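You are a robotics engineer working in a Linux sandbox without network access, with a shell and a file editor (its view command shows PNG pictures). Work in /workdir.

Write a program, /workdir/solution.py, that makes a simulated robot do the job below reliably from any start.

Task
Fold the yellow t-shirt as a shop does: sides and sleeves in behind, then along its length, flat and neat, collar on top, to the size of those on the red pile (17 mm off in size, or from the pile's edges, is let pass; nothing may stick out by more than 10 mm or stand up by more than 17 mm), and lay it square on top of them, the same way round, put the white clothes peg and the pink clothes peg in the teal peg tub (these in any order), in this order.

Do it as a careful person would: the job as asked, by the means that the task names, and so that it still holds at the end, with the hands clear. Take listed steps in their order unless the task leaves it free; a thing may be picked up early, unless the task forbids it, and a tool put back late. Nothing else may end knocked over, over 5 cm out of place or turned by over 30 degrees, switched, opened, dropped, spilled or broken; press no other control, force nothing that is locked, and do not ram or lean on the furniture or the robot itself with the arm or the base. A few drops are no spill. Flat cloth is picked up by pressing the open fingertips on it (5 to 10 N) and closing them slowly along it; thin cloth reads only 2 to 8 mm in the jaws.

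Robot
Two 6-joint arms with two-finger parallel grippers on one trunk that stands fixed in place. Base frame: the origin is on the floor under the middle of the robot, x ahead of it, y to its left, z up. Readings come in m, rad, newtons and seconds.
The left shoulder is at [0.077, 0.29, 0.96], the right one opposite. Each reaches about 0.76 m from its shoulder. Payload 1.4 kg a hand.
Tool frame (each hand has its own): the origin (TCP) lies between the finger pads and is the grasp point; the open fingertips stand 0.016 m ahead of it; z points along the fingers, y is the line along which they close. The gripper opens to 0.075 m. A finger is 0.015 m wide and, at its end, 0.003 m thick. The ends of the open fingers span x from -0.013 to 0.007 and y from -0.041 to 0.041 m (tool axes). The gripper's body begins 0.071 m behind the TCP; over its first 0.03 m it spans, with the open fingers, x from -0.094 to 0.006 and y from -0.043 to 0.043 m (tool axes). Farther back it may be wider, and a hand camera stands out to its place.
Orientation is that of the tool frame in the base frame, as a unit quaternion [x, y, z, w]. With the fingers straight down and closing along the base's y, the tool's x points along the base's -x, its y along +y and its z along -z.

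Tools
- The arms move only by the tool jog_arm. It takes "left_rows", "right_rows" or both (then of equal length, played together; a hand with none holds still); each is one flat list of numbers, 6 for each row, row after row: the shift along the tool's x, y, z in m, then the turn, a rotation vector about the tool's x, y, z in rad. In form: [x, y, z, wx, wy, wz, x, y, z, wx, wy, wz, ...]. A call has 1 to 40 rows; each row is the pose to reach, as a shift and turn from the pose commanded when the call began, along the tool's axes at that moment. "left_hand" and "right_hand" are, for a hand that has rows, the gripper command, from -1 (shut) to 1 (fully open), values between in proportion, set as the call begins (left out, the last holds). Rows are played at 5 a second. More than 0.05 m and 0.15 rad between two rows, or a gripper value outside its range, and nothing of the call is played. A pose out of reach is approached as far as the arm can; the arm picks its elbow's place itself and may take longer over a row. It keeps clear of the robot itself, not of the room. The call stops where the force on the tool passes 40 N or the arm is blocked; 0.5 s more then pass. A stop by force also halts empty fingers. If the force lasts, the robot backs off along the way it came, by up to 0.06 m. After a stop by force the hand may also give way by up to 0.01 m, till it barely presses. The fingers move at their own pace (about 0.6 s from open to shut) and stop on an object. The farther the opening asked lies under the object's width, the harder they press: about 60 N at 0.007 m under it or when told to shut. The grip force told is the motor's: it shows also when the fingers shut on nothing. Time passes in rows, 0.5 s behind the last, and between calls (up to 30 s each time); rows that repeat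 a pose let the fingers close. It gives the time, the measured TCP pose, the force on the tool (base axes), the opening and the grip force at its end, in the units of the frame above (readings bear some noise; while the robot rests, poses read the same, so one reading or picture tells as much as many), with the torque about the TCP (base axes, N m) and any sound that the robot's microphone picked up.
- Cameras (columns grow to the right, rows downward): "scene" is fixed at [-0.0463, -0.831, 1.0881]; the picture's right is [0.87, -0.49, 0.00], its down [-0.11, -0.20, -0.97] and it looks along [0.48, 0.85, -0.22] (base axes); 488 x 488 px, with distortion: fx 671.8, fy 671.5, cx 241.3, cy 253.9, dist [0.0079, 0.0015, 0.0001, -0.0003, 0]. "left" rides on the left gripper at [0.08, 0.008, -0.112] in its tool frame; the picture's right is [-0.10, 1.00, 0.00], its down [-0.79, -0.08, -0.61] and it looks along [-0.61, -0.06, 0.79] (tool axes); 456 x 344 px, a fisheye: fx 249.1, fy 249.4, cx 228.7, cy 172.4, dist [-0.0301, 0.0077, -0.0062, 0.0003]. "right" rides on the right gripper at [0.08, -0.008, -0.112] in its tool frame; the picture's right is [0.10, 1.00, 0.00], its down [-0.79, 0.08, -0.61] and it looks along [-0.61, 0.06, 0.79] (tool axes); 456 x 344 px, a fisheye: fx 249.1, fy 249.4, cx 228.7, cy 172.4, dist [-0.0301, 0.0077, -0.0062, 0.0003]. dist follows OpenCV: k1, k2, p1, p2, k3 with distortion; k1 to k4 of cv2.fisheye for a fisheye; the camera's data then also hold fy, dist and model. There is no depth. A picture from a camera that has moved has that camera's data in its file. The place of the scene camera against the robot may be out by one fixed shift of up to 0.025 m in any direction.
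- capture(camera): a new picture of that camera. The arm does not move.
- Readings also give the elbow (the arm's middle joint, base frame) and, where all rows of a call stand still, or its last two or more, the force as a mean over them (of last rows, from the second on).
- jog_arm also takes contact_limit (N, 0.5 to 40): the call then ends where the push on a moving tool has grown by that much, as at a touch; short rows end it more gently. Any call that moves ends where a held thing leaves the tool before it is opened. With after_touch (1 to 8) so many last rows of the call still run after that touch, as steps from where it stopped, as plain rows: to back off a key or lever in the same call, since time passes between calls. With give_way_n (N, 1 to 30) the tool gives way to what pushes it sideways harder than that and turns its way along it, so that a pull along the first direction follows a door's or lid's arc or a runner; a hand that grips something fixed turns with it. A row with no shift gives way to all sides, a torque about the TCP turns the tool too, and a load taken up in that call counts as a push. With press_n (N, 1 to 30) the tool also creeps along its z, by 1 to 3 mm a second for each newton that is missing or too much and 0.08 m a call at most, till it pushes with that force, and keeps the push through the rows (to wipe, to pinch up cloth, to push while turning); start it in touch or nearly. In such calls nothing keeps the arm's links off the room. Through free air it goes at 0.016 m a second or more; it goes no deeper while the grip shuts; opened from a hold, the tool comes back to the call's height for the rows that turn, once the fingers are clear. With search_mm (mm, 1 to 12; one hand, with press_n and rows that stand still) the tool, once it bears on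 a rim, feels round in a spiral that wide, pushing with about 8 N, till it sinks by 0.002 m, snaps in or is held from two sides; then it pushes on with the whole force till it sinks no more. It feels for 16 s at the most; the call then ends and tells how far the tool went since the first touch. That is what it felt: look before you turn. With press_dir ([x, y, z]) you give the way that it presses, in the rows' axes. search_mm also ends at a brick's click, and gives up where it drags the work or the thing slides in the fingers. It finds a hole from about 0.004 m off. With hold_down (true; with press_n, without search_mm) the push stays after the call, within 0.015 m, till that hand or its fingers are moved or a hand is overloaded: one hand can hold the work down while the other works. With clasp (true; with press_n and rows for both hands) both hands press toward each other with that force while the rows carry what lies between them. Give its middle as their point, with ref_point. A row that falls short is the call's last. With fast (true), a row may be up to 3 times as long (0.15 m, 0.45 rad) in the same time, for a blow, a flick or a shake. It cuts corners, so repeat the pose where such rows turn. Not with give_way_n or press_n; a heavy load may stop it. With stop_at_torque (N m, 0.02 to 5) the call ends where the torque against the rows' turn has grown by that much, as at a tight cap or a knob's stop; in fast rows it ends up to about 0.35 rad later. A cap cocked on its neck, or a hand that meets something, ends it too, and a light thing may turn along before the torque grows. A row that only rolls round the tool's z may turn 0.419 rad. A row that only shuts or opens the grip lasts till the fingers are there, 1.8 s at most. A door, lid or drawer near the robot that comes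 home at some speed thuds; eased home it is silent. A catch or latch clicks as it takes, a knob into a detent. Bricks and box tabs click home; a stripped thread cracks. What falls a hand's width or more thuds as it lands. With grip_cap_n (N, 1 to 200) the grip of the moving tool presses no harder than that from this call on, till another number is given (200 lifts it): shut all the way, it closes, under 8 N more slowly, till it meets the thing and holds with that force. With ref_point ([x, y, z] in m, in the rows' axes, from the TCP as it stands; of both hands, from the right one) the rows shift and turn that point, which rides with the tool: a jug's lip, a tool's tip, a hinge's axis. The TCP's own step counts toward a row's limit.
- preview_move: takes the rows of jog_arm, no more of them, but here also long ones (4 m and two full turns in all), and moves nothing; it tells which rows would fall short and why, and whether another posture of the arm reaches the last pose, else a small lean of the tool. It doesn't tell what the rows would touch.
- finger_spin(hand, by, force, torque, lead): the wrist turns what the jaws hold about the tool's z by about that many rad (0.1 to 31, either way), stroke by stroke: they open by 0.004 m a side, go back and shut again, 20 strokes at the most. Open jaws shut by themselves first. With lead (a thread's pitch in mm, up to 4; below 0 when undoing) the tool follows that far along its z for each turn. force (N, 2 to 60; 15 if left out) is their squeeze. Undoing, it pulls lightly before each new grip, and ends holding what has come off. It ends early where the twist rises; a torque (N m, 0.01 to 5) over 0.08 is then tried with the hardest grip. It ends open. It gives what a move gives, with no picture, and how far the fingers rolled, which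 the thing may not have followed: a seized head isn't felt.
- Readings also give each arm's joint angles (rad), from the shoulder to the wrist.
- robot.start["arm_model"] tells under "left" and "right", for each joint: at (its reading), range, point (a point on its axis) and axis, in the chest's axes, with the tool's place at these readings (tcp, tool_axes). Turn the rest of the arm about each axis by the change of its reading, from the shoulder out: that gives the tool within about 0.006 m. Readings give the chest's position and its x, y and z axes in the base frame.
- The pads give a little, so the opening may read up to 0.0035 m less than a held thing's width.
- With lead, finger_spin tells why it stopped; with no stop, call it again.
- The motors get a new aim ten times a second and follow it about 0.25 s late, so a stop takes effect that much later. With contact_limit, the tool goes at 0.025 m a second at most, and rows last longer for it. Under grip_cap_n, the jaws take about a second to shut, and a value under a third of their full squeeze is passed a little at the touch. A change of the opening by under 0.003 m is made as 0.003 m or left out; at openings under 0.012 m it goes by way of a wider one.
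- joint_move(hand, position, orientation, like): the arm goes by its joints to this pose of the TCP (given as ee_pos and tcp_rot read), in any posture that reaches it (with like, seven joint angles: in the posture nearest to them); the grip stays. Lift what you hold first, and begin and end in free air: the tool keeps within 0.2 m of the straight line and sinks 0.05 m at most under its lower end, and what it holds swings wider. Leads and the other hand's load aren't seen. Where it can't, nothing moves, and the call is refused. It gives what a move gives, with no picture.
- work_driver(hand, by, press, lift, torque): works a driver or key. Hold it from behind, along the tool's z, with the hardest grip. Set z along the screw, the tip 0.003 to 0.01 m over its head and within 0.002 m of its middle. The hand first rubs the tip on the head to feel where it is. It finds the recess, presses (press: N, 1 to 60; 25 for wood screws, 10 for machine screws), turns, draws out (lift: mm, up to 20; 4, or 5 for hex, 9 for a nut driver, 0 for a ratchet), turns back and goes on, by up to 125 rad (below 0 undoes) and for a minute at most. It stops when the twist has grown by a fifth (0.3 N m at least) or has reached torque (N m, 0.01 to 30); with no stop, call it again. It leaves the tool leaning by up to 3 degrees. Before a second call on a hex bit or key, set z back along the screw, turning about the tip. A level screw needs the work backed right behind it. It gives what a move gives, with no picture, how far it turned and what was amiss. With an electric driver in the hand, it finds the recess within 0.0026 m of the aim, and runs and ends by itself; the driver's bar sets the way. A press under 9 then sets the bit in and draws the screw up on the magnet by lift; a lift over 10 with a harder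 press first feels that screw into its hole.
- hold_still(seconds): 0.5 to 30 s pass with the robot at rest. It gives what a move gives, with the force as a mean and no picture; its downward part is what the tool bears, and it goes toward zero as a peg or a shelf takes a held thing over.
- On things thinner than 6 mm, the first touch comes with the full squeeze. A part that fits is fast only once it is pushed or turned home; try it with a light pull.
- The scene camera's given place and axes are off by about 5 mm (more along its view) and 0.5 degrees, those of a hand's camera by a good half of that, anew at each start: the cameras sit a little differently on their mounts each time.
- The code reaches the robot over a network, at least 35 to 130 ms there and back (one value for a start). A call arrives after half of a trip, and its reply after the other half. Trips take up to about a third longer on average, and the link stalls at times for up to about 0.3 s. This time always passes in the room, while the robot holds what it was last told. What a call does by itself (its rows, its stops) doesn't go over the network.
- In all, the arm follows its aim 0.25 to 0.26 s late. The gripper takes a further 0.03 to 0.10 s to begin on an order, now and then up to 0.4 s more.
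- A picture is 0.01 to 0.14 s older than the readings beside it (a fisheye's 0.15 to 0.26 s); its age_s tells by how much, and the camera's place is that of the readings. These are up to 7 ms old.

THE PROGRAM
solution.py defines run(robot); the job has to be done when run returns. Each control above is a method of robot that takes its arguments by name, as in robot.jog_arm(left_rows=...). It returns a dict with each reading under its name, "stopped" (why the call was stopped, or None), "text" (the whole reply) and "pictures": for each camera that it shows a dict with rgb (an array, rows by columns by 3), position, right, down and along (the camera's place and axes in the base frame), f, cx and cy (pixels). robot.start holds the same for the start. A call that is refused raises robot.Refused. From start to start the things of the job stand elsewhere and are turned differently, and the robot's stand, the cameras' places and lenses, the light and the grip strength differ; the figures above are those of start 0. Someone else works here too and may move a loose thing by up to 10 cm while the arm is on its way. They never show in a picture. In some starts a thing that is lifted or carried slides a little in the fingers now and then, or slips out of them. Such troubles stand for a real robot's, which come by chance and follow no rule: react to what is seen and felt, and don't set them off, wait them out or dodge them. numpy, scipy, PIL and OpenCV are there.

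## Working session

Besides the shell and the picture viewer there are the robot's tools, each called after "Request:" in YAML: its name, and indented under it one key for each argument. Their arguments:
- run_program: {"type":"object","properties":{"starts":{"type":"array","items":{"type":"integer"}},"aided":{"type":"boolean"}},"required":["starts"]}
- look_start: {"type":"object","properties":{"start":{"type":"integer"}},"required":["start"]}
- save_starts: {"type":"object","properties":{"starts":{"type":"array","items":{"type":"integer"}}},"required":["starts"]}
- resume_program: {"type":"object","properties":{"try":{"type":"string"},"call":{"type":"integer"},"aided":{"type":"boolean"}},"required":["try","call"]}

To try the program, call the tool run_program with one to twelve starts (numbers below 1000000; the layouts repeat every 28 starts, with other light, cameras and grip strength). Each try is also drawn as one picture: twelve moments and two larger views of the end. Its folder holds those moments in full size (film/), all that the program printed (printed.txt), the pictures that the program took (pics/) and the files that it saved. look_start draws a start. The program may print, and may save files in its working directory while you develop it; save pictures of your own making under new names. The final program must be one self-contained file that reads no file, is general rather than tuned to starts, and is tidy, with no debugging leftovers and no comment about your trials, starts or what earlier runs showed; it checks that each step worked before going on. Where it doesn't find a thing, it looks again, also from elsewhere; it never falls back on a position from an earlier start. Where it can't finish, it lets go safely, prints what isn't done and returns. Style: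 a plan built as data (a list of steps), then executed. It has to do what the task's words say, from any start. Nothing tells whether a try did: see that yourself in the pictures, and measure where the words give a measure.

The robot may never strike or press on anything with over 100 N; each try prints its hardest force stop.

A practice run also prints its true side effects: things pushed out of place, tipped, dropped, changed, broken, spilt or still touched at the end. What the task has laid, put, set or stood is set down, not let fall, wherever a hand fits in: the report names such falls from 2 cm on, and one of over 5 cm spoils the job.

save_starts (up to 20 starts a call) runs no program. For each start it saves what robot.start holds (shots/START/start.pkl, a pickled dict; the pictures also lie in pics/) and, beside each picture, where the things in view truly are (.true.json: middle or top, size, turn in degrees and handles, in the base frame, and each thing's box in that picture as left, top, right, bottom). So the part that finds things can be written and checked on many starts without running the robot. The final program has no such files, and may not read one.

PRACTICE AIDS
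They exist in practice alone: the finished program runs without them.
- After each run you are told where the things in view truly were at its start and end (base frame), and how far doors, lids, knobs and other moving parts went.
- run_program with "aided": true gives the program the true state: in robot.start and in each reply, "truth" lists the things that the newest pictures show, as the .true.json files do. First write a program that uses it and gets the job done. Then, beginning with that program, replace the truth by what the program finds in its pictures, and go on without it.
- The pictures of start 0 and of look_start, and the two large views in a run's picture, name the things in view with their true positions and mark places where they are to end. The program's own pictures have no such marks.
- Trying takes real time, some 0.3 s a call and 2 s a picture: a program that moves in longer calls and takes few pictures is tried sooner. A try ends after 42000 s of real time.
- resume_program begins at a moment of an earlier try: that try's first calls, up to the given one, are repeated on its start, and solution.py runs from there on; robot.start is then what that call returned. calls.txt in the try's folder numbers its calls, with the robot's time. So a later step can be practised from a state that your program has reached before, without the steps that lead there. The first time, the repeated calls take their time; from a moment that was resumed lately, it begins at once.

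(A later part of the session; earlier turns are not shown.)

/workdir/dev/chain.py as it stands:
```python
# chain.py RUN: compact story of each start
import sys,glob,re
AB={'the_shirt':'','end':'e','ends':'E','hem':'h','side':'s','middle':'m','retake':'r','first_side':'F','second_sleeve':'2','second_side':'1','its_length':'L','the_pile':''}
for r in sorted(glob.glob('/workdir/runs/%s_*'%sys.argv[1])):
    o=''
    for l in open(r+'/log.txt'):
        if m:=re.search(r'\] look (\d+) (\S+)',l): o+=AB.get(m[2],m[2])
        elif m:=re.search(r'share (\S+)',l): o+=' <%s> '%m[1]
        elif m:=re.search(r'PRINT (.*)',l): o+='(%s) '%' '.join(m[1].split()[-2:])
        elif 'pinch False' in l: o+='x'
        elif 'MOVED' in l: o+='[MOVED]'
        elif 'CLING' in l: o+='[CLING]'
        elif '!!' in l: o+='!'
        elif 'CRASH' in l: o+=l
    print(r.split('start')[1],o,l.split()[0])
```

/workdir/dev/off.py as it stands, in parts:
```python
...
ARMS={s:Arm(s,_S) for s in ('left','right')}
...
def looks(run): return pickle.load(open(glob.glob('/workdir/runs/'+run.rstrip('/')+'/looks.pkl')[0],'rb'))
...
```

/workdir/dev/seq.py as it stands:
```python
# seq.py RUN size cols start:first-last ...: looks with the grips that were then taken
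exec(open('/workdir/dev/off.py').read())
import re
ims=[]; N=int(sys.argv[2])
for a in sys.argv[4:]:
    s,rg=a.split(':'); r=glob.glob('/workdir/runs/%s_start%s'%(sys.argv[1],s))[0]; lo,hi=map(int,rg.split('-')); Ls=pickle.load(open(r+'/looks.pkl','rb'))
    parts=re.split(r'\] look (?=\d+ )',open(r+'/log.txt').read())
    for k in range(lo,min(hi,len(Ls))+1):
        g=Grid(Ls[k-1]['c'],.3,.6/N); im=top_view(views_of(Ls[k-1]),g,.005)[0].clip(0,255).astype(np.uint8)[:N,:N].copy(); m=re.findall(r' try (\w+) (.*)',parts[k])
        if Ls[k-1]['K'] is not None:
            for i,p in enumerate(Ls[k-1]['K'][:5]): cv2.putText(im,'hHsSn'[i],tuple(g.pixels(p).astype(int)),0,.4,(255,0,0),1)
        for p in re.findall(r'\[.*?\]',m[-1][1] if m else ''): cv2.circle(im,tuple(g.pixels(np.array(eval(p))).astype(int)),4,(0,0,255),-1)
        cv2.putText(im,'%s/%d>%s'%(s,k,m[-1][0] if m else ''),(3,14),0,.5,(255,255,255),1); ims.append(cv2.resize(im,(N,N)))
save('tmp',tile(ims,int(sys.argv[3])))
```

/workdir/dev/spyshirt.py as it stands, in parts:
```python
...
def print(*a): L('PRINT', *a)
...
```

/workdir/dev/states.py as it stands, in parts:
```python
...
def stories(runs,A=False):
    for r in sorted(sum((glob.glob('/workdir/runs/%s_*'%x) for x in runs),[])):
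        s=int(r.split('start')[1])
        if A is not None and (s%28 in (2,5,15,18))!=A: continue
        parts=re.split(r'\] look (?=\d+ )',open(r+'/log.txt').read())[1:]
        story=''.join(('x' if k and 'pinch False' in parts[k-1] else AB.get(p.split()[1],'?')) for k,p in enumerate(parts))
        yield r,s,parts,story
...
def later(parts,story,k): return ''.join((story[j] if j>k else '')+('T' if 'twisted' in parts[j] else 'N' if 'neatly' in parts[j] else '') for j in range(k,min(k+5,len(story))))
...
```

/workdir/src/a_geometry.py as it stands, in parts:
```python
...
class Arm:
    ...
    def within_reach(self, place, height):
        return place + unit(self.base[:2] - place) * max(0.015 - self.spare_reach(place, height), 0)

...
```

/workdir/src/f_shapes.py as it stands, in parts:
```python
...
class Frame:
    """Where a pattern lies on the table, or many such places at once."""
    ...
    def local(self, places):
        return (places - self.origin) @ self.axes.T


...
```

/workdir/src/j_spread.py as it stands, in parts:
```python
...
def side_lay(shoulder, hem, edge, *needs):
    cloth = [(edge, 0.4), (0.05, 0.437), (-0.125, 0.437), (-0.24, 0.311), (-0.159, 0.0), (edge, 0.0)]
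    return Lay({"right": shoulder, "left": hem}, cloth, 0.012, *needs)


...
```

```bash
cd /workdir && cat src/i_sight.py && cat src/y_plan.py
```

```text
# ---------------------------------------------------------------- seeing the shirt

FLANKS = {side: SLOPES[side] + SLEEVES[side] + SIDES[side] for side in (1, -1)}
CORNERS = {side: SIDES[side] + HEMS[side] for side in (1, -1)}
OPEN_SHOULDER = COLLAR + SLOPES[-1]
OPEN_HALF = COLLAR + FLANKS[-1] + HEMS[-1]
WHOLE_SHIRT = BODY + SLEEVES[1] + SLEEVES[-1]
PINCH_DEPTH, HEM_DEPTH = 0.027, 0.033


class Grip:
    """Where the inner finger stands on the cloth, the direction in which the outer one closes, and its leeway."""

    def __init__(self, place, closing, twist):
        self.place, self.closing, self.twist = place, closing, twist

    def suited_to(self, arm):
        """The grip crossing the rim as obliquely as this arm needs to reach it."""
        swivel = min(np.linspace(-0.9, 0.9, 13), key=lambda turn: abs(turn) - 40 * min(
            arm.spare_pinch(self.place, self.closing + turn, self.twist) + 0.01, 0))
        inward = PINCH_DEPTH * heading(self.closing)
        return Grip(self.place + (np.cos(swivel) - 1) * inward + np.sin(swivel) / 2 * left_of(inward),
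                    self.closing + swivel, self.twist)


class Sight:
    """The shirt from above: its outline, where the print on its chest shows, and what is `seen` at all."""

    def __init__(self, outline, colours, seen):
        self.outline, self.seen = outline, seen
        inside = ndimage.binary_erosion(outline.mask, iterations=4)
        self.print = outline.grid.all_places()[ndimage.binary_opening(colours.print & inside)]
        near = seen & (ndimage.distance_transform_edt(outline.mask == 0) * outline.grid.cell < 0.05)
        self.pegs = {name: outline.grid.all_places()[ndimage.binary_opening(colours.things[name] & near)] for name in PEGS}

    def face_up(self, frame):
        return (norm(self.print - frame(0.0, 0.283)) < 0.08).sum() * self.outline.grid.cell**2 > 1.5e-4

    def pose(self):
        """The frame in which the flat shirt explains most of the outline."""
        patterns = (BODY, *FLANKS.values(), CORNERS[1] + CORNERS[-1])
        frames = [frame for pattern in patterns for frame in self.outline.find(pattern, 5)]
        return max(frames, key=lambda frame: self.shows(WHOLE_SHIRT, frame))

    def shows(self, pattern, frame):
        return self.outline.agreement(pattern, frame, 0.008)

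    def edge_grip(self, index, twist, depth=PINCH_DEPTH):
        """A grip across the rim at one of its points."""
        points = self.outline.points
        along = points[(index + 7) % len(points)] - points[index - 7]
        inward = left_of(unit(along))
        return Grip(points[index] + depth * inward, angle_of(inward), twist)

    def grip_near(self, place, twist):
        return self.edge_grip(norm(self.outline.points - place).argmin(), twist)

    def hem_grip(self, frame, side):
        """A grip at this corner of the hem; None if the rim has no corner thereabouts."""
        points = frame.local(self.outline.points) * [side, 1]
        off = norm(points - (HALF_BODY, 0.0))
        index = np.where(off < 0.16, points @ (0.7, -1.0), -np.inf).argmax()
        return self.edge_grip(index, 0.8) if off[index] < 0.12 else None

    def open_side(self):
        """The frames that go with the hem's corner and the shoulder on the side x < 0; None unless it lies smooth."""
        yokes = [self.outline.refine(OPEN_SHOULDER, frame, 0.008)
                 for pattern in (OPEN_SHOULDER + SLEEVES[-1], OPEN_HALF) for frame in self.outline.find(pattern, 5)]
        yoke = max(yokes, key=lambda frame: self.shows(OPEN_SHOULDER, frame) + 2 * self.shows(WHOLE_SHIRT, frame))
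        for hem in self.outline.find(CORNERS[-1], 16):
            in_line = abs(wrap(hem.turn - yoke.turn)) < 0.4 and norm(hem(-0.11, 0.25) - yoke(-0.11, 0.25)) < 0.05
            pleated = norm(hem(-HALF_BODY, 0.0) - yoke(-0.21, 0.343)) < 0.333
            if in_line and not pleated and min(self.shows(CORNERS[-1], hem), self.shows(OPEN_SHOULDER, yoke)) > 0.72:
                return hem, yoke
        return None

    def line_grips(self, frames, lines):
        """Grips at the hem and at the shoulder of the open side, so far from the shirt's middle."""
        for frame, line, sign, depth in zip(frames, lines, (1, -1), (HEM_DEPTH, PINCH_DEPTH)):
            points = frame.local(self.outline.points)
            edge = (sign * points[abs(points[:, 0] + line) < 0.003, 1]).min()
            yield Grip(frame(-line, sign * (edge + depth)), frame.turn + sign * np.pi / 2, 0.3)

    def plainer_side(self, frame):
        return max(FLANKS, key=lambda side: self.shows(FLANKS[side], frame))

    def shows_shoulder(self, frame, side):
        return norm(self.outline.points - frame(side * 0.13, 0.398)).min() < 0.035

    def grip_far_from(self, place):
        return self.edge_grip(norm(self.outline.points - place).argmax(), 0.7, 0.03)


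class Eyes:
    """Looks for the shirt where it is expected, and farther afield till all of it is seen; views serve till a grasp."""

    def __init__(self, rig, scene):
        self.rig, self.scene = rig, scene

    def sight(self, views, centre, height):
        grid = Grid(centre, 0.45, 0.0015)
        image, seen = top_view(views, grid, height)
        colours, on_table = Colours(image), self.scene.on_table(grid.all_places())
        mask = ndimage.binary_opening((colours.shirt | colours.print) & seen & on_table, iterations=2)
        return Sight(Outline(mask, grid), colours, seen) if mask.sum() * grid.cell**2 > 0.004 else None

    def look(self, height=0.005):
        centre, views = self.scene.shirt.mean(0), self.scene.shirt_views
        places = np.vstack([centre + (self.scene.shirt[k::1 + k] - centre) * share
                            for k, share in enumerate((1.0, 0.75, 0.5, 0.25))])
        for turn in range(5):
            size = norm(places - places.mean(0)).max()
            if turn or not views:
                views += self.rig.look_at(self.rig.by_distance(places.mean(0))[0], places, 1 + min(int(size / 0.11), 3))
            sight = self.sight(views, centre, height)
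            if sight is None:
                places = self.scene.spots(0.07, [0.0]).origin
                continue
            outline, grid = sight.outline, sight.outline.grid
            whole = np.r_[outline.points, grid.all_places()[::10, ::10][outline.mask[::10, ::10] > 0]]
            cut = whole[~grid.sample(ndimage.binary_erosion(sight.seen, iterations=5), whole)]
            if not len(cut):
                self.scene.shirt = outline.widened(0.03)[::10]
                return sight
            places, centre = disc(cut[len(cut) // 2], 0.1), outline.centre
        raise Trouble("the yellow shirt is not to be seen")


# ---------------------------------------------------------------- the plan

MOST_FRESH_STARTS, MOST_MISSES = 30, 2


class Step:
    """One step of the plan. If it fails, the plan goes on from the step named `otherwise`, or ends."""

    def __init__(self, name, action, *arguments, otherwise=None):
        self.name, self.action, self.arguments, self.otherwise = name, action, arguments, otherwise


def make_plan(rig):
    scene = Scene(rig)
    hands, eyes = Hands(rig, scene), Eyes(rig, scene)
    pegs = Pegs(rig, scene, hands)
    spreader = Spreader(rig, scene, hands, eyes, pegs)
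    folder = Folder(rig, scene, hands, eyes, spreader)
    stacker, inspector = Stacker(rig, scene, hands, eyes, folder), Inspector(rig, scene, folder)
    find, spread = "find the things", "spread the shirt"
    return [Step(find, scene.explore, otherwise=find),
            Step("move the pegs out of the way", pegs.clear_away, *PEGS, otherwise=spread),
            Step(spread, spreader.spread, otherwise=spread),
            Step("fold in the first side", folder.fold_first_side, otherwise=spread),
            Step("fold in the second side", folder.fold_second_side, otherwise=spread),
            Step("fold in the second sleeve", folder.fold_second_sleeve, otherwise=spread),
            Step("fold it along its length", folder.fold_length, otherwise=spread),
            Step("lay it on the pile", stacker.stack, otherwise=spread),
            Step("see that it lies neat on the pile", inspector.inspect, otherwise=spread),
            *(Step(f"put the {peg} in the tub", pegs.put_in_tub, peg) for peg in PEGS)]


def execute(plan, rig):
    """Does the steps in their order; gives those that are not done."""
    names, index, fresh_starts, misses = [step.name for step in plan], 0, 0, 0
    while index < len(plan):
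        step = plan[index]
        try:
            step.action(*step.arguments)
            index, misses = index + 1, 0
        except (Trouble, ValueError, TypeError, IndexError) as trouble:
            print(f"{step.name}: {trouble}")
            if isinstance(trouble, Miss) and misses < MOST_MISSES:
                misses += 1
            elif step.otherwise and fresh_starts < MOST_FRESH_STARTS and rig.time < PATIENCE:
                index, fresh_starts, misses = names.index(step.otherwise), fresh_starts + 1, 0
            else:
                break
    return names[index:]


def run(robot):
    rig = Rig(robot)
    left_undone = execute(make_plan(rig), rig)
    for arm in rig.arms:
        rig.rest(arm)
    print("Not done: " + ", ".join(left_undone) if left_undone else "Done.")
```

```bash
cd /workdir && python3 dev/chain.py 056 2>&1 | cut -c1-260 | head -60
```

```text
302 eEhsseeEeEeEeEeEeEeEeE(wall)  [4244|988|c534]
304 eEeEssF22L[MOVED] <0.83> (shirt DEV) meEsF22L <1.05> (pile's size) me(wall)  [4351|997|c554]
309 eEhsreEssF(folded neatly) eEeEeEhssF22L <0.79> [MOVED][MOVED](Done.)  [4282|1056|c610]
310 eEhsreExsssF(folded neatly) exExeeEh!x(be seen) sF(folded neatly) eEh!sx(the shirt) F(of reach) (wall)  [4342|1080|c611]
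312 eEhssF22L <0.88> (stands up) meEeEhsrseEsF22L <0.55> [MOVED](Done.)  [4709|1139|c663]
313 eEhsreEssF(folded neatly) eEeEeEsF(folded neatly) eEsrx(the shirt) FF(folded neatly) (wall)  [4516|1036|c559]
314 eEsF2!(the fingers) sssF22!x(the shirt) L!x(the shirt) LL(pile's size) exeeeeEssF22!!L(pile's size) ee(wall)  [4337|1048|c621]
315 eEhssF22L <0.88> (stands up) meEeEhsssF22L <1.12> (stands up) (wall)  [4475|966|c577]
319 xeExhhssF22L <2.01> (pile's size) meEssF22L <1.02> (lies askew) meE(wall)  [4274|976|c572]
320 eEhsreEssreEeEhsrsF22L <0.76> [MOVED](Done.)  [3962|972|c582]
322 eEeEeEeEeEeEeEeEeEeEeE(wall)  [4234|906|c506]
323 exEEheEeEhsreeEeEeExhheEe(spread out) (wall)  [4460|956|c532]
```

```bash
cd /workdir && cat dev/states.py && python3 dev/states.py 200 8 'eEeE' 0 32 056 055 054 2>&1 | tail -3
```

```text
# states.py size cols regex skip max RUNS: looks whose story so far ends in regex, with the grips then taken and the story after
exec(open('/workdir/dev/off.py').read())
import re
AB={'the_shirt':'0','end':'e','ends':'E','hem':'h','side':'s','middle':'m','retake':'r','first_side':'F','second_sleeve':'2','second_side':'1','its_length':'L','the_pile':'P'}
def stories(runs,A=False):
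    for r in sorted(sum((glob.glob('/workdir/runs/%s_*'%x) for x in runs),[])):
        s=int(r.split('start')[1])
        if A is not None and (s%28 in (2,5,15,18))!=A: continue
        parts=re.split(r'\] look (?=\d+ )',open(r+'/log.txt').read())[1:]
        story=''.join(('x' if k and 'pinch False' in parts[k-1] else AB.get(p.split()[1],'?')) for k,p in enumerate(parts))
        yield r,s,parts,story
def pic(L,N,part,text):
    g=Grid(L['c'],.3,.6/N); im=top_view(views_of(L),g,.005)[0].clip(0,255).astype(np.uint8)[:N,:N].copy(); m=re.findall(r' try (\w+) (.*)',part)
    if L['K'] is not None:
        for i,p in enumerate(L['K'][:5]): cv2.putText(im,'hHsSn'[i],tuple(g.pixels(p).astype(int)),0,.4,(255,0,0),1)
    for p in re.findall(r'\[.*?\]',m[-1][1] if m else ''): cv2.circle(im,tuple(g.pixels(np.array(eval(p))).astype(int)),3,(0,0,255),-1)
    cv2.putText(im,text,(3,14),0,.45,(255,255,255),1); pic.g=g; return cv2.resize(im,(N,N))
def later(parts,story,k): return ''.join((story[j] if j>k else '')+('T' if 'twisted' in parts[j] else 'N' if 'neatly' in parts[j] else '') for j in range(k,min(k+5,len(story))))
if __name__=='__main__':
    ims=[]; N=int(sys.argv[1]); n=0
    for r,s,parts,story in stories(sys.argv[6:],bool(os.environ.get('A'))):
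        Ls=None
        for k in range(len(parts)):
            if re.search(sys.argv[3]+'$',story[:k+1]):
                n+=1
                if int(sys.argv[4])<n<=int(sys.argv[5]):
                    Ls=Ls or pickle.load(open(r+'/looks.pkl','rb')); ims.append(pic(Ls[k],N,parts[k],'%d/%d %s>%s'%(s,k+1,story[max(k-2,0):k+1],later(parts,story,k))))
    print(n); save('tmp',tile(ims,int(sys.argv[2])))
40
```

View /workdir/pics/tmp.png

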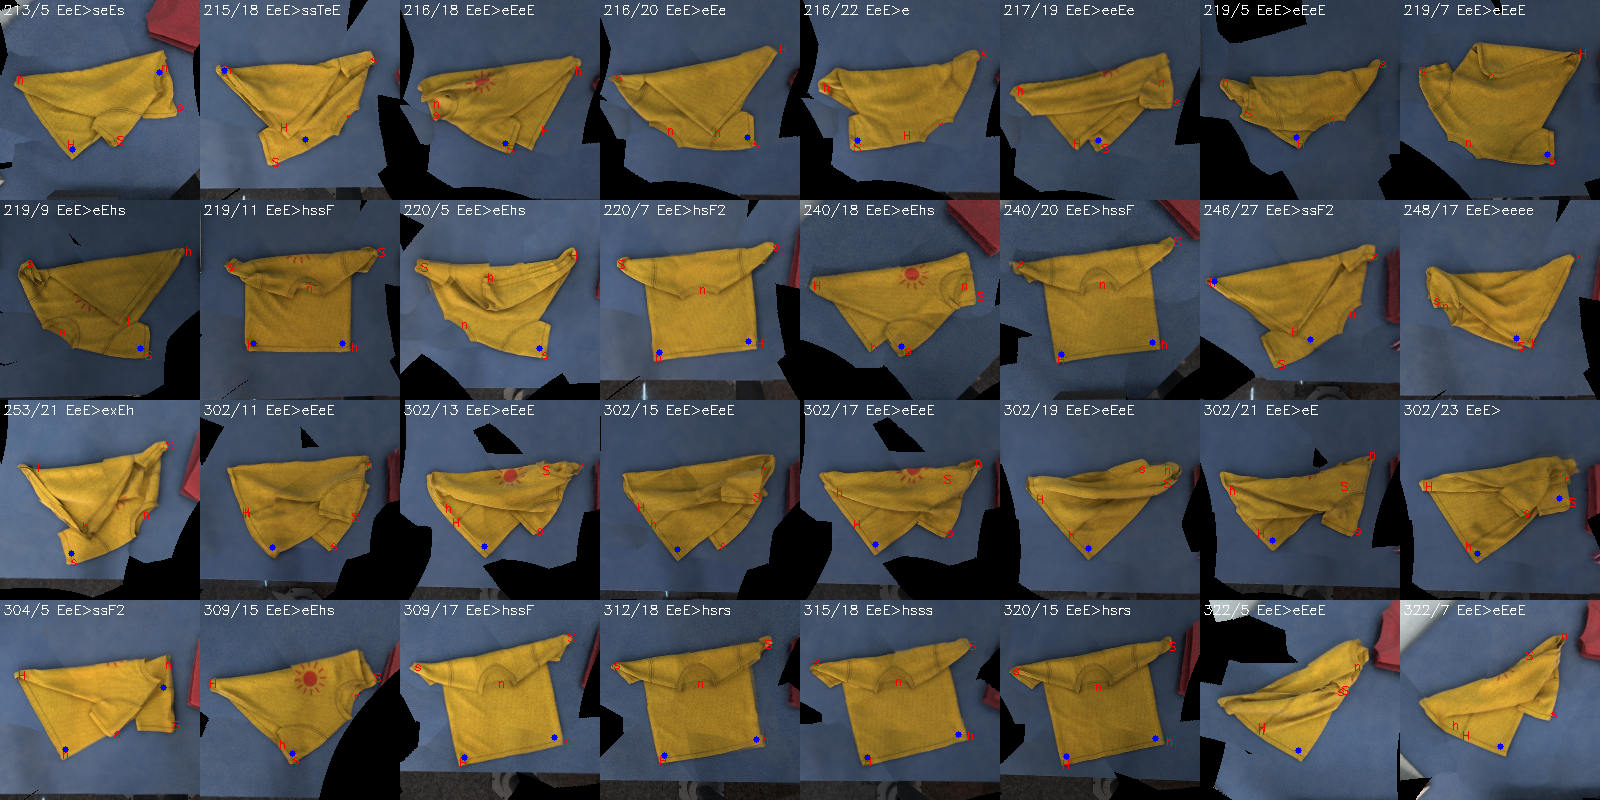

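```bash
cd /workdir && python3 dev/seq.py 056 200 8 309:4-7 310:4-7 312:19-22 313:4-7 320:4-7 320:16-19 323:11-14 320:9-12 313:20-23 315:19-22 2>&1 | tail -3
```

```text
(no output)
```

View /workdir/pics/tmp.png

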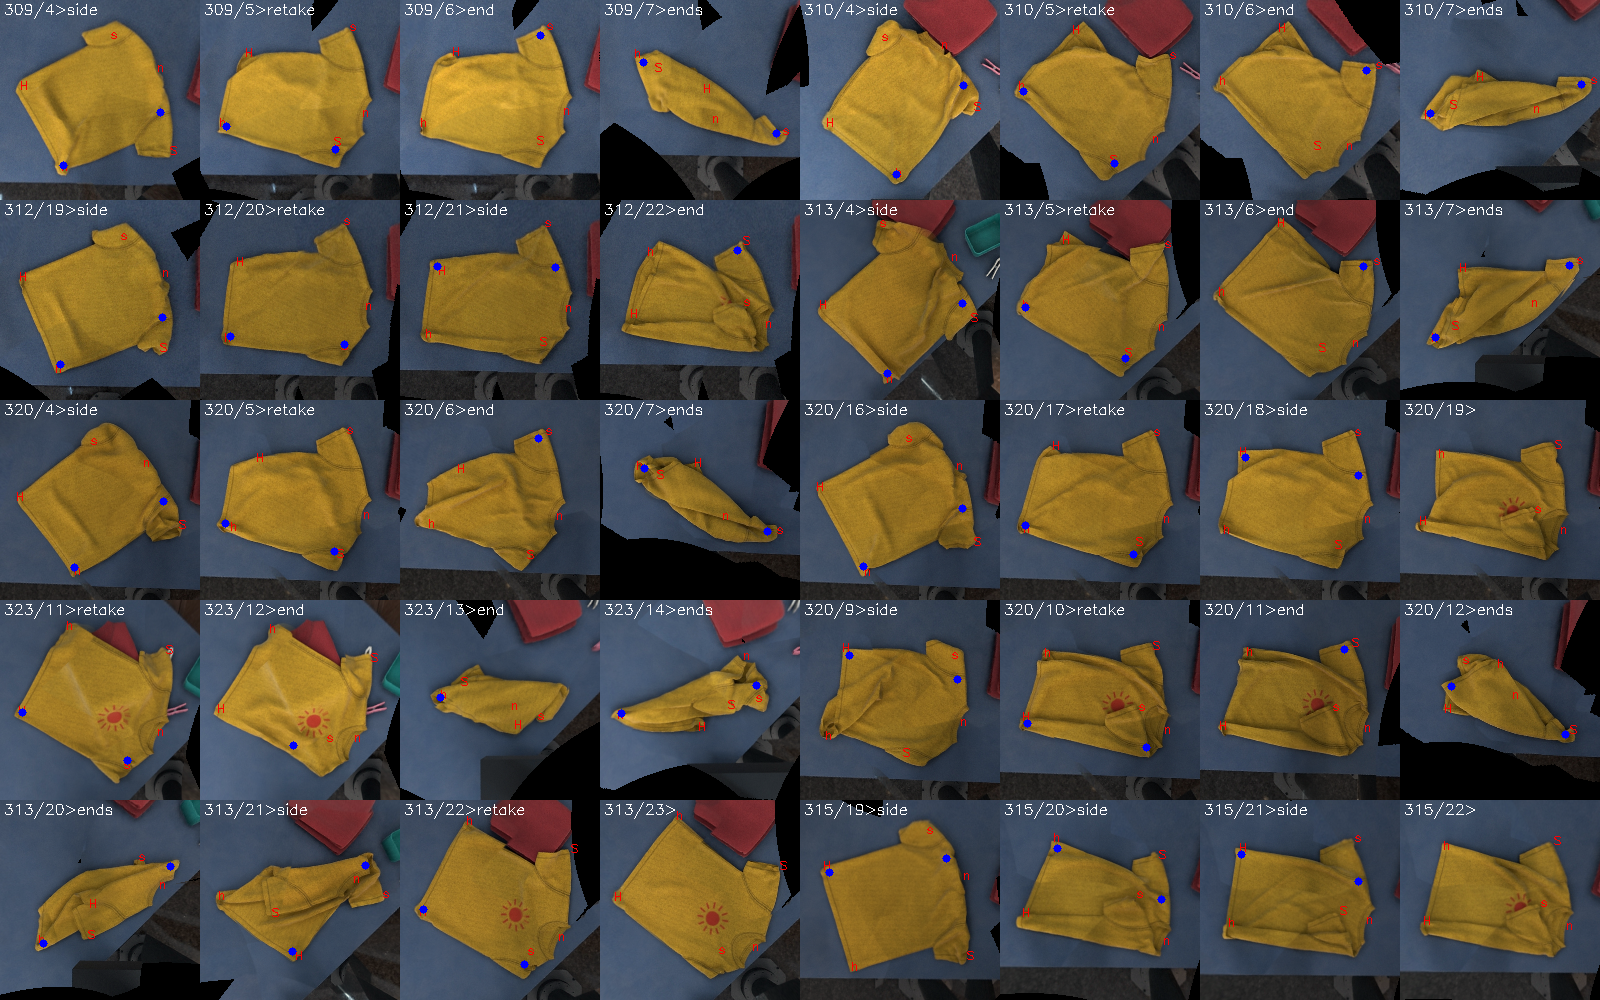

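```bash
cd /workdir && diff old/src055/j_spread.py src/j_spread.py | cut -c1-170 | head -70; python3 dev/states.py 200 8 'hs' 0 40 055 054 053 2>&1 | tail -3
```

```text
3a4
> FLAT = {"hem", "side", "retake", "fold"}
37,38c38,40
<             wrist = spots(end) + 0.12 * unit(arms[side].base[:2] - spots(end))
<             cost += worry(scene.gap(wrist)) * np.clip((arms[side].distance(spots(end)) - 0.55) / 0.2, 0, 1)
---
>             wrist, far = spots(end) + 0.12 * unit(arms[side].base[:2] - spots(end)), arms[side].distance(spots(end))
>             cost += worry(scene.gap(wrist)) * np.clip((far - 0.55) / 0.2, 0, 1)
>             cost += worry(np.maximum(0.67 - far, TRUNK[0].gap(spots(end)) - 0.11), 0.006)
52c54,55
<     def ways(self, grips, frame, level):
---
>     def ways(self, grips, frame, level, swings):
>         """Up from this `level`, so many times to and fro to let folds fall out, then down and along the table."""
67,70c70,74
<             stations[arm] = rows + [station(place, height, grip.closing + turn, twist) for place, height in
<                                     ((start + 0.04 * frame.across, self.depth - 0.025), (end - 0.11 * frame.across, 0.065),
<                                      (end - 0.04 * frame.across, 0.016 + self.height), (end, self.height))]
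<         return ways_through(stations, np.array([25, 48, 48, 48, 35, 40, 22, 11]) / 1000)
---
>             laying = [(start + 0.13 * frame.across, self.depth + 0.03), (start, self.depth + 0.03)] * swings
>             laying += [(start + 0.04 * frame.across, self.depth - 0.025), (end - 0.11 * frame.across, 0.065),
>                        (end - 0.04 * frame.across, 0.016 + self.height), (end, self.height)]
>             stations[arm] = rows + [station(place, height, grip.closing + turn, twist) for place, height in laying]
>         return ways_through(stations, np.array([25, 48, 48, 48] + [48, 48] * swings + [35 / (1 + swings), 40, 22, 11]) / 1000)
140c144
<             course = self.hands.plan([lay.ways(grips, frame, level)], grasp)
---
>             course = self.hands.plan([lay.ways(grips, frame, level, 0 if self.done[-1] in FLAT else 2)], grasp)
151c155
<     def side_move(self, hem, shoulder):
---
>     def side_move(self, hem, shoulder, name="side"):
153c157
<         return "side", {self.rig.right: shoulder, self.rig.left: hem}, lay
---
>         return name, {self.rig.right: shoulder, self.rig.left: hem}, lay
158c162
<         sides = (-1,) if last == "side" else (1, -1) if sight.face_up(frame) else (-1, 1)
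---
>         name, sides = "side", (1, -1) if sight.face_up(frame) else (-1, 1)
160c164,166
<             sides = [sight.plainer_side(frame)]
---
>             sides = (sight.plainer_side(frame),)
>         elif last in ("side", "retake"):
>             name, sides = ("side", (-1,)) if open_side else ("retake", (1,) if last == "side" else ())
166c172
<                 yield self.side_move(hems[side], sight.grip_near(frame(side * x, y), 0.4))
---
>                 yield self.side_move(hems[side], sight.grip_near(frame(side * x, y), 0.4), name)
178,179d183
<         if self.scene.things["pile"].gap(sight.outline.centre) < 0:
<             yield from self.middle_moves(sight)
183c187,189
<         if last != "twist" and not set(self.done[-6:]) <= {"side", "fold"}:
---
>         if not known and self.scene.things["pile"].gap(sight.outline.centre) < 0:
>             yield from self.middle_moves(sight)
>         if last != "twist" and not set(self.done[-7:]) <= FLAT:
205c211
<             open_side = self.done[-1] == "side" and sight.open_side()
---
>             open_side = self.done[-1] in ("side", "retake") and sight.open_side()
12
```

View /workdir/pics/tmp.png

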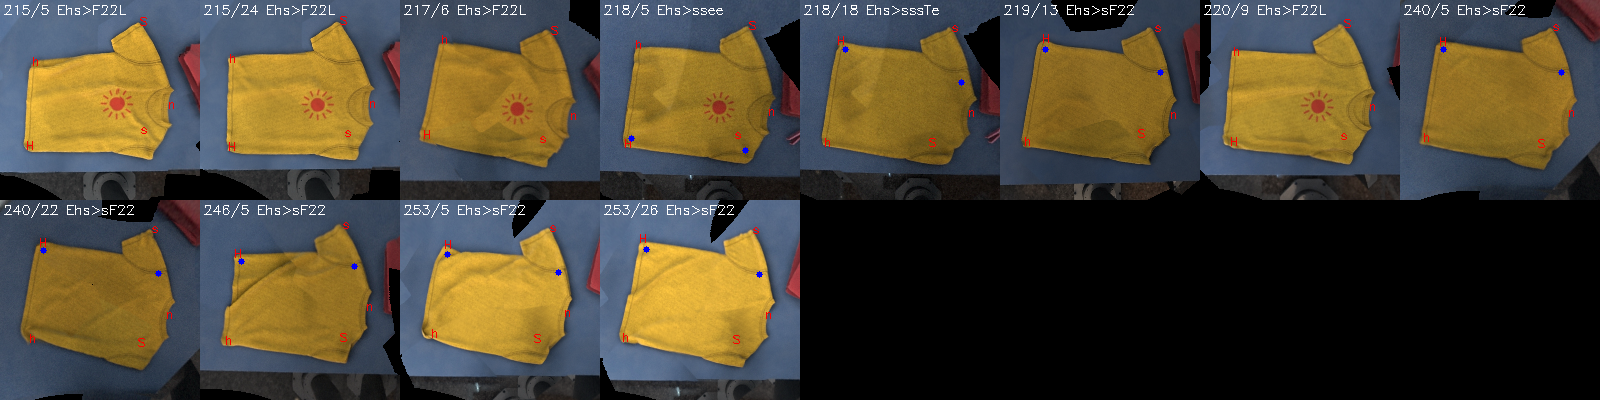

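```bash
cd /workdir && cat dev/off.py | cut -c1-200 | head -50; cat dev/spyshirt.py | cut -c1-180 | head -80
```

```text
# offline access to the sources and to saved looks
import glob,pickle,os,sys
exec(''.join(open(f).read() for f in sorted(glob.glob('/workdir/src/[a-y]_*.py'))))
def save(name, img): cv2.imwrite('/workdir/pics/'+name + '.png', np.clip(img[..., ::-1], 0, 255).astype(np.uint8))
_S=pickle.load(open('/workdir/shots/0/start.pkl','rb'))
ARMS={s:Arm(s,_S) for s in ('left','right')}
def views_of(look):
    out=[]
    for t in look['views']:
        v=View(ARMS[t[0]],t[1] if t[1].ndim==3 else cv2.imdecode(t[1],1)[...,::-1]); v.position,v.axes,v.shut=t[2:5]; out.append(v)
    return out
def looks(run): return pickle.load(open(glob.glob('/workdir/runs/'+run.rstrip('/')+'/looks.pkl')[0],'rb'))
def survey_of(n):
    D=pickle.load(open('/workdir/dev/sv/%d.pkl'%n,'rb'))
    for s,e in zip(('left','right'),D['errors']): ARMS[s]=Arm(s,D['start']); ARMS[s].error=e
    return D
def tile(ims,cols):
    ims=list(ims)
    while len(ims)%cols: ims.append(0*ims[0])
    return np.vstack([np.hstack(ims[i:i+cols]) for i in range(0,len(ims),cols)])
class _Robot: start=_S
_RIG=[]
def scene_of(n):
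    if not _RIG: _RIG.append(Rig(_Robot))
    sc=Scene(_RIG[0]); D = pickle.load(open('/workdir/dev/scene/%d.pkl' % n, 'rb')); sc.rig.left.error, sc.rig.right.error = D['errors']; sc.survey.table, sc.survey.places, sc.shirt = D['table'], D['p
    sc.pile = Frame(*D['pile']); sc.things = {k: Block(**b) for k, b in D['things'].items()}
    for a in sc.rig.arms: a.aim=a.rest_joints()
    return sc
def draw_scene(sc,g):
    P=g.all_places(); im=np.zeros(P.shape[:2]+(3,),np.uint8); im[sc.survey.margin(P)>0]=(60,80,110)
    for k,b in list(sc.things.items())+[('t',TRUNK[0])]: im[b.gap(P)<0]={'pile':(190,50,50),'tub':(0,150,130)}.get(k,(130,130,130))
    for a in sc.rig.arms: cv2.circle(im,tuple(g.pixels(a.base).astype(int)),int(.65/g.cell),(0,160,0))
    return im
def sight_at(look,h=None):
    g=Grid(look['c'],.4,.0015); im,seen=top_view(views_of(look),g,look['h'] if h is None else h); c=Colours(im); s=Sight(Outline(ndimage.binary_opening(c.shirt&seen,iterations=2),g),c,seen); s.im=im; 
STORE = []; WALL = 2000; LAST = [None]
def keys(sc):
    T = SPY.truth
    if 'yellow t-shirt' not in T: return None
    if 'folded red t-shirt' not in T: return None
    if 'shift' not in vars(SPY):
        SPY.turn = np.mean([a.error[0] for a in sc.rig.arms]); SPY.shift = sc.pile.origin - rot_z(SPY.turn)[:2, :2] @ np.array(T['folded red t-shirt']['centre'][:2])
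    t = T['yellow t-shirt']; return np.array(t['own_corners'] + [t['neck'], t['centre']]) @ rot_z(SPY.turn).T + np.r_[SPY.shift, -TABLE]
_tv = top_view
def top_view(views, grid, height):
    r = _tv(views, grid, height); top_view.last = (views, grid, height, r[0]); return r
NOTE = ['']
def _look(eyes, sight, *a):
    if LAST[0] is top_view.last[0][0].rgb: return
    LAST[0] = top_view.last[0][0].rgb
    if time.time() - SPY.t0 > WALL and NOTE[0] in ('end', 'ends', 'middle', 'side', 'hem', 'retake'): raise KeyboardInterrupt
    views, g, h, img = top_view.last; K = keys(eyes.scene); img = img.copy(); o = sight.outline
    STORE.append(dict(views=pack(views), K=K, c=o.centre, h=h, note=NOTE[0], truth=dict(SPY.truth))); pickle.dump(STORE, open('looks.pkl', 'wb')); n = len(STORE)
    text = '%d/%d %s' % (START, n, NOTE[0])
    if K is not None:
        for i, k in enumerate(K[:5]):
            u = tuple(g.pixels(k).astype(int)); cv2.circle(img, u, 2, (255, 0, 0), -1); cv2.putText(img, 'hHsSn'[i], u, 0, .6, (255, 0, 0), 1)
        text += ' h%.0f' % (1000 * (SPY.truth['yellow t-shirt']['top_z'] - TABLE))
    mid = g.pixels((o.points.min(0) + o.points.max(0)) / 2); half = 190 if np.ptp(o.points, axis=0).max() > .33 else 120
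    img = cv2.resize(cv2.getRectSubPix(img.clip(0, 255).astype(np.uint8), (2 * half, 2 * half), tuple(mid.tolist())), (380, 380), interpolation=cv2.INTER_CUBIC)
    cv2.putText(img, text, (5, 20), 0, .7, (255, 255, 255), 2); save('look%02d' % n, img); L('look', n, NOTE[0], round(o.area, 3), o.centre, text.split()[-1])
    if NOTE[0] in ('its_length', 'the_pile'):
        for cam in ('scene',) * (round(h, 3) in (.015, .057)): save('side%02d' % n, np.array(SPY.capture(camera=cam)['pictures'][cam]['rgb']))
        y, r = (SPY.truth.get(t) for t in ('yellow t-shirt', 'folded red t-shirt'))
        if y and r:
            f = Frame(r['centre'][:2], np.radians(r['yaw'])); f = Frame(f.origin, eyes.scene.pile.turn + wrap(f.turn - eyes.scene.pile.turn, np.pi))
            L('  truth', (f.local(np.array(y['corners'] + [y['neck'], y['centre']])[:, :2]) * 1000).round().astype(int).tolist())
watch(Eyes, 'look', _look)
watch(Sight, 'pose', lambda s, f: L('  pose', f.origin, round(f.turn % 6.283, 2), 'up' * bool(s.face_up(f)), [round(s.shows(p, f), 2).item() for p in (COLLAR, FLANKS[1], FLANKS[-1]
_moves = Spreader.moves
def _m(s, *a):
    for m in _moves(s, *a): NOTE[0] = m[0]; L(' try', m[0], *[g.place for g in m[1].values()]); yield m
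Spreader.moves = _m
watch(Lay, 'ways', lambda s, r, g, f, *a: L('  lay', f.origin, round(float(f.turn), 2)))
watch(Strip, '__init__', lambda s, r, *a: L('  strip', (s.sides.T * 1000).round().astype(int).tolist(), s.length, 'collar', s.collar, 'hem', s.farthest(-1, -1), 'tip', s.farthest(-
watch(Packet, '__init__', lambda s, r, *a: L('  packet', s.size, s.frame.origin, s.frame.turn))
def MM(v): return (np.array(v) * 1000).round().astype(int).tolist()
watch(Packet, "__init__", lambda s, r, *a: L("  bulge", MM(s.bulge)))
_flaws = Inspector.flaws; NEVER = False
def flaws(s, p):
    P = s.scene.pile; rim = P.local(p.outline.points); F = list(_flaws(s, p)); y = SPY.truth.get('yellow t-shirt')
    L('  RESULT', MM(p.size), MM(p.bounds), MM(P.local(p.frame.origin)), round(wrap(p.frame.turn - P.turn), 3), 'rclf', MM(np.r_[rim.max(0), -rim.min(0)] - np.tile(FOLDED / 2, 2)),
    return F + [('DEV', 9)] * (NEVER and time.time() - SPY.t0 < WALL - 1200)
Inspector.flaws = flaws
watch(Eyes, 'sight', lambda s, r, *a: setattr(Eyes, 'last', r))
def _tail(s, r, a, tail, w):
    if Eyes.last: _look(s.eyes, Eyes.last)
    c = tail.local(Eyes.last.outline.grid.all_places()[Eyes.last.outline.mask > 0]); m = c[np.argsort(-c[:, 0])[:int(TAIL_AREA / .0015**2)]].mean(0)
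    L(r is not None, '  seen', MM(m - (w.behind, 0)), 'area %.3f' % (len(c) * .0015**2), 'cam', MM(tail.local(top_view.last[0][0].position[:2])), 'hand', MM(s.scene.pile.local(tail
watch(Stacker, 'tail_place', _tail)
def _haul(h, r, short=0, *a):
    P = h.scene.pile; L('  haul', h.arm.side[0], round(h.entry - ALONG, 2), 'cost %.1f' % h.cost, 'from', MM(P.local(h.places[0])), round(wrap(h.turns[0] - P.turn), 2), 'tw', (h.po
    w = r[h.arm]; STORE[-1]['haul'] = dict(places=P.local(w.places[:, :2]), point=w.closing - P.turn, turn=h.turns[0] - P.turn, entry=h.entry, pile=(P.origin, P.turn))
watch(Haul, 'ways', _haul)
_so = Hands.shake_off
def shake_off(s, a): L('  !! CLING', mm([a])); _so(s, a); L('  free')
Hands.shake_off = shake_off
_run, _plan = run, make_plan
def print(*a): L('PRINT', *a)
def make_plan(rig):
    plan = _plan(rig)
    for st in plan:
        def act(*a, st=st, f=st.action):
            L('STEP', st.name); NOTE[0] = '_'.join(st.name.split()[-2:]); f(*a)
            if f.__name__ in ('explore', 'clear_away'): keep_scene(getattr(f.__self__, 'scene', f.__self__))
        st.action = act
    return plan
def run(robot):
    global SPY
    SPY = Spy(robot)
    try: _run(SPY)
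    except KeyboardInterrupt: L('PRINT wall')
    except Exception: L('CRASH', traceback.format_exc()[-900:]); builtins.print('CRASH')
```

```bash
cd /workdir && cat src/h_hands.py
```

```text
# ---------------------------------------------------------------- taking hold and letting go

HOLDS_CLOTH = 0.0008
PINCH = Grasp(0.036, 7.0, HOLDS_CLOTH, 0.018, scoop=0.018, berth=0.028)
WIDE_PINCH = Grasp(0.052, 7.0, 0.0014, 0.028, scoop=0.026, berth=0.024)


def worry(margin, scale=0.02):
    """A cost that is 1 with no margin left and fades as the margin grows."""
    return np.logaddexp(0, -margin / scale)**2 / np.log(2)**2


def station(place, height, closing, twist, lean=0.0, tilt=0.8):
    return (*place, height, closing, twist, lean, tilt)


def ways_through(stations, step):
    """Ways through stations (x, y, height, closing, twist, lean, tilt); all hands pass their n-th station together."""
    stations = {arm: np.array(rows, float) for arm, rows in stations.items()}
    lengths = np.max([norm(np.diff(rows * [1, 1, 1, 0.06, 0, 0.08, 0], axis=0)) for rows in stations.values()], 0)
    along = np.r_[0, np.cumsum((lengths + 1e-6) / step)]
    marks = np.linspace(0, along[-1], int(np.ceil(along[-1])) + 1)
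    ways = {}
    for arm, rows in stations.items():
        x, y, height, closing, twist, lean, tilt = (np.interp(marks, along, column) for column in rows.T)
        ways[arm] = Way(np.c_[x, y, TABLE + height], closing, twist, lean, tilt)
    return ways


class Hands:
    """Pinches, carries and lets go."""

    def __init__(self, rig, scene):
        self.rig, self.scene = rig, scene

    def plan(self, options, grasp=PINCH, but=None):
        """The course for the first of these sets of ways that the arms can follow, or None."""
        self.rig.rest(*self.rig.arms)
        for ways in options:
            course = Course(ways, self.scene.blocks(but), grasp)
            if course.sound and (but or self.clears_pegs(course)) and self.rig.allows(course.tracks):
                return course
        return None

    def clears_pegs(self, course):
        spread = 0.0 if course.grasp.slide else course.grasp.opening / 2
        return all(min(peg.gap(way.places).min(), peg.gap(way.places[TOUCH_ROW]) - spread) > 0.012
                   for name, peg in self.scene.things.items() if name in PEGS for way in course.ways)

    def take(self, course):
        """Sets the open fingertips down, presses and shuts them; True if each hand then holds enough."""
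        rig, arms, grasp = self.rig, course.arms, course.grasp
        self.scene.shirt_views = []
        slide = np.linspace(TOUCH_ROW, OPEN_ROW, 1 + round(grasp.slide / 0.008))
        descent = np.r_[TRANSIT_ROWS + 1:OPEN_ROW, TOUCH_ROW, slide]
        pushes = grasp.force * np.r_[np.zeros(len(HOVER_HEIGHTS)), 0.4, np.ones(len(slide))]
        press = 0.0 if grasp.slide else grasp.force
        if (rig.play(course.part(np.r_[:TRANSIT_ROWS + 1]), dict.fromkeys(arms, grasp.opening))
                and rig.play(course.part(descent), push=pushes)
                and rig.play(course.part([OPEN_ROW + 0.5]), dict.fromkeys(arms, grasp.opening / 2), press)
                and rig.play(course.part([HOLD_ROW] * 2), dict.fromkeys(arms, 0.0), press)
                and min(arm.width for arm in arms) >= grasp.least):
            for arm in arms:
                arm.holding = True
            return True
        self.let_go(arms, grasp.opening, grasp.slide)
        return False

    def advance(self, course, row):
        """Plays the course forward or backward to this row; False if the robot broke off."""
        rows = np.linspace(course.row, row, abs(row - course.row) + 1).round().astype(int)
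        arrived = len(rows) == 1 or self.rig.play(course.part(rows[1:]))
        off = sum(norm(track - arm.read) for arm, track in course.part(rows).items())
        course.row = row if arrived else rows[off.argmin()]
        return arrived

    def follow(self, course, row=-1):
        """Goes on along the course as long as all hands hold; True if they still do at this row."""
        for _ in range(3):
            arrived = self.advance(course, row % course.length)
            if min(arm.width for arm in course.arms) < HOLDS_CLOTH:
                break
            if arrived:
                return True
        return False

    def set_down(self, course):
        """Takes whatever is still held to the end of the course, and lets go there."""
        any(self.advance(course, course.length - 1) for _ in range(3))
        self.let_go(course.arms, course.grasp.release, course.grasp.slide, [way.pointing[-1] for way in course.ways])

    def let_go(self, arms, opening, slide=0.0, pointings=(-UP, -UP)):
        """Opens the fingers and draws them out: level by `slide`, along themselves, up and apart.

        Fingers that lean against their wanted `pointings` lie over the cloth; they leave forward and so turn it out.
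        """
        ways = {}
        for arm, wanted in zip(arms, pointings):
            arm.holding, (p, tool) = False, arm.aimed_pose()
            out = unit(UP - wanted) if tool[:2, 2] @ wanted[:2] < -0.1 else -tool[:, 2]
            level = p - np.outer(np.r_[0, 0, 0.015:slide:0.015], unit(tool[:, 2] * [1, 1, 0]))
            away = level[-1] + np.outer([0.006, 0.02, 0.04, 0.05, 0.05], out) * (0.4 if slide else 1.0)
            away += np.c_[np.zeros(5), np.multiply([0, 0, 0, 0.02, 0.06], arm.sign * (len(arms) - 1)),
                          [0, 0.002, 0.015, 0.05, 0.07]]
            ways[arm] = Way.like(np.r_[level, away], tool, np.r_[[0.001] * len(level), 0.002, 0.003, 0.005, 0.01, 0.015])
        self.rig.play(Course(ways, self.scene.blocks(*PEGS)).tracks, dict.fromkeys(arms, opening))
        for arm in arms:
            if not arm.in_step:
                self.rig.recover(arm)
        self.rig.grip(dict.fromkeys(arms, 0.0), 2)
        for arm in [arm for arm in arms if arm.width > HOLDS_CLOTH]:
            self.shake_off(arm)

    def shake_off(self, arm):
        """Shakes the open fingers, ever higher up, till neither their width nor the camera tells of cloth on them."""
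        self.rig.rest(arm.partner)
        place = arm.aimed_pose()[0][:2]
        for height in (0.15, 0.22, 0.3, 0.3, 0.3):
            place = arm.within_reach(place, height + 0.15)
            q = np.clip(arm.joints_for(above(place, height), tool_frame(arm.bearing(place), 0.5)), JOINT_LOW, JOINT_HIGH)
            self.rig.swing({arm: q}, {arm: JAW_OPEN})
            self.rig.play({arm: q + np.outer([1, 1, -1, -1] * 3 + [0], (0.0, 0.06, 0.0, 0.0, 0.12, 0.15))})
            view = self.rig.view_from(arm, np.maximum(q - (0, 0, 0, 1.0, 0, 0), JOINT_LOW))
            if arm.width < HOLDS_CLOTH and Colours(view.image()).shirt[AT_FINGERTIPS].mean() < 0.03:
                return
        raise Trouble("the shirt clings to the fingers")
```

```bash
cd /workdir && cat > dev/steep.py <<'E'
# steep.py regex RUNS: how far the start of each side lay was pulled in, and what came of it
exec(open('/workdir/dev/states.py').read().split("if __name__")[0])
for r,s,parts,story in stories(sys.argv[2:],None):
    Ls=None
    for k in range(len(parts)-1):
        if re.search(sys.argv[1]+'$',story[:k+2]):
            m=re.findall(r'lay (\[.*?\]) ([-\d.]+)',parts[k])
            if not m: continue
            f=Frame(np.array(eval(m[-1][0])),float(m[-1][1])); lay=side_lay((0.125,.39),(0.13,0.016),0.145,[])
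            d=[]
            for side in ('left','right'):
                st=f(lay.hands[side]-lay.travel); d.append(int(1000*(ARMS[side].within_reach(st,lay.depth+.03)-st)@f.across))
            Ls=Ls or pickle.load(open(r+'/looks.pkl','rb')); K=Ls[k+1]['K']; q=f.local(K[:5,:2])
            print(s,s%28,k+1,story[max(0,k-1):k+2],'n',len(m),f.origin.round(2),round(f.turn,2),'in',d,'hem',(q[:2][q[:2,0].argmin()]*1000).astype(int),'tip',(q[2:4][q[2:4,0].argmin()]*1000).astype(int),later(parts,story,k+1))
E
python3 dev/steep.py 'hs' 053 054 055 056 2>&1 | tail -30
```

```text
215 19 4 Ehs n 1 [0.49 0.36] 3.12 in [1, 39] hem [-147   24] tip [-275  346] F22L
215 19 23 Ehs n 1 [0.49 0.36] 3.12 in [1, 39] hem [-149    3] tip [-268  332] F22L
217 21 5 Ehs n 1 [0.49 0.46] 2.96 in [0, 1] hem [-180   13] tip [-268  332] F22L
218 22 4 Ehs n 1 [0.51 0.45] 3.04 in [26, 49] hem [-184   13] tip [-276  350] ssee
218 22 17 Ehs n 1 [0.51 0.45] 3.04 in [26, 49] hem [-192   25] tip [-268  361] sssTe
219 23 12 Ehs n 6 [0.48 0.39] 3.04 in [0, 0] hem [-210   34] tip [-277  370] sF22
220 24 8 Ehs n 1 [0.5  0.41] 3.04 in [11, 28] hem [-160    4] tip [-275  325] F22L
240 16 4 Ehs n 1 [0.41 0.54] 2.96 in [0, 0] hem [-170    9] tip [-272  335] sF22
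240 16 21 Ehs n 1 [0.41 0.54] 2.96 in [0, 0] hem [-175   -3] tip [-276  323] sF22
246 22 4 Ehs n 1 [0.51 0.46] 3.04 in [28, 53] hem [-155   16] tip [-275  331] sF22
253 1 4 Ehs n 1 [0.5 0.5] 2.96 in [14, 22] hem [-163   28] tip [-271  333] sF22
253 1 25 Ehs n 1 [0.5 0.5] 2.96 in [14, 22] hem [-190   10] tip [-278  341] sF22
254 2 4 Ehs n 4 [0.54 0.56] 2.48 in [0, 0] hem [-45  16] tip [-227  232] eEeE
302 22 4 Ehs n 1 [0.51 0.46] 3.04 in [28, 53] hem [-175    9] tip [-287  337] seeE
309 1 4 Ehs n 1 [0.5 0.5] 2.96 in [14, 22] hem [-137   44] tip [-269  342] reEs
309 1 18 Ehs n 1 [0.5 0.5] 2.96 in [14, 22] hem [-153    9] tip [-284  329] sF22
310 2 4 Ehs n 1 [0.55 0.56] 2.4 in [0, 0] hem [-144   19] tip [-287  283] reEx
310 2 24 Ehs n 1 [0.55 0.56] 2.4 in [0, 0] hem [-120    8] tip [-260  309] x
312 4 4 Ehs n 1 [0.48 0.45] 3.04 in [0, 20] hem [-172   -8] tip [-281  315] sF22
312 4 19 Ehs n 1 [0.48 0.45] 3.04 in [0, 20] hem [-129   26] tip [-282  339] rseE
313 5 4 Ehs n 4 [0.52 0.61] 2.64 in [3, 0] hem [-144   32] tip [-283  308] reEs
315 7 4 Ehs n 1 [0.5  0.48] 2.96 in [10, 14] hem [-167   16] tip [-286  338] sF22
315 7 19 Ehs n 1 [0.5  0.48] 2.96 in [10, 14] hem [-154   54] tip [-161  376] ssF2
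319 11 5 xhs n 1 [0.38 0.55] 3.04 in [0, 0] hem [-181  -24] tip [-280  307] sF22
320 12 4 Ehs n 1 [0.52 0.52] 2.88 in [29, 15] hem [-119   70] tip [-273  313] reEs
320 12 16 Ehs n 1 [0.52 0.52] 2.88 in [29, 15] hem [-155   47] tip [-274  334] rsF2
323 15 10 Ehs n 1 [0.55 0.54] 2.64 in [15, 0] hem [-202   24] tip [-283  319] reeE
```

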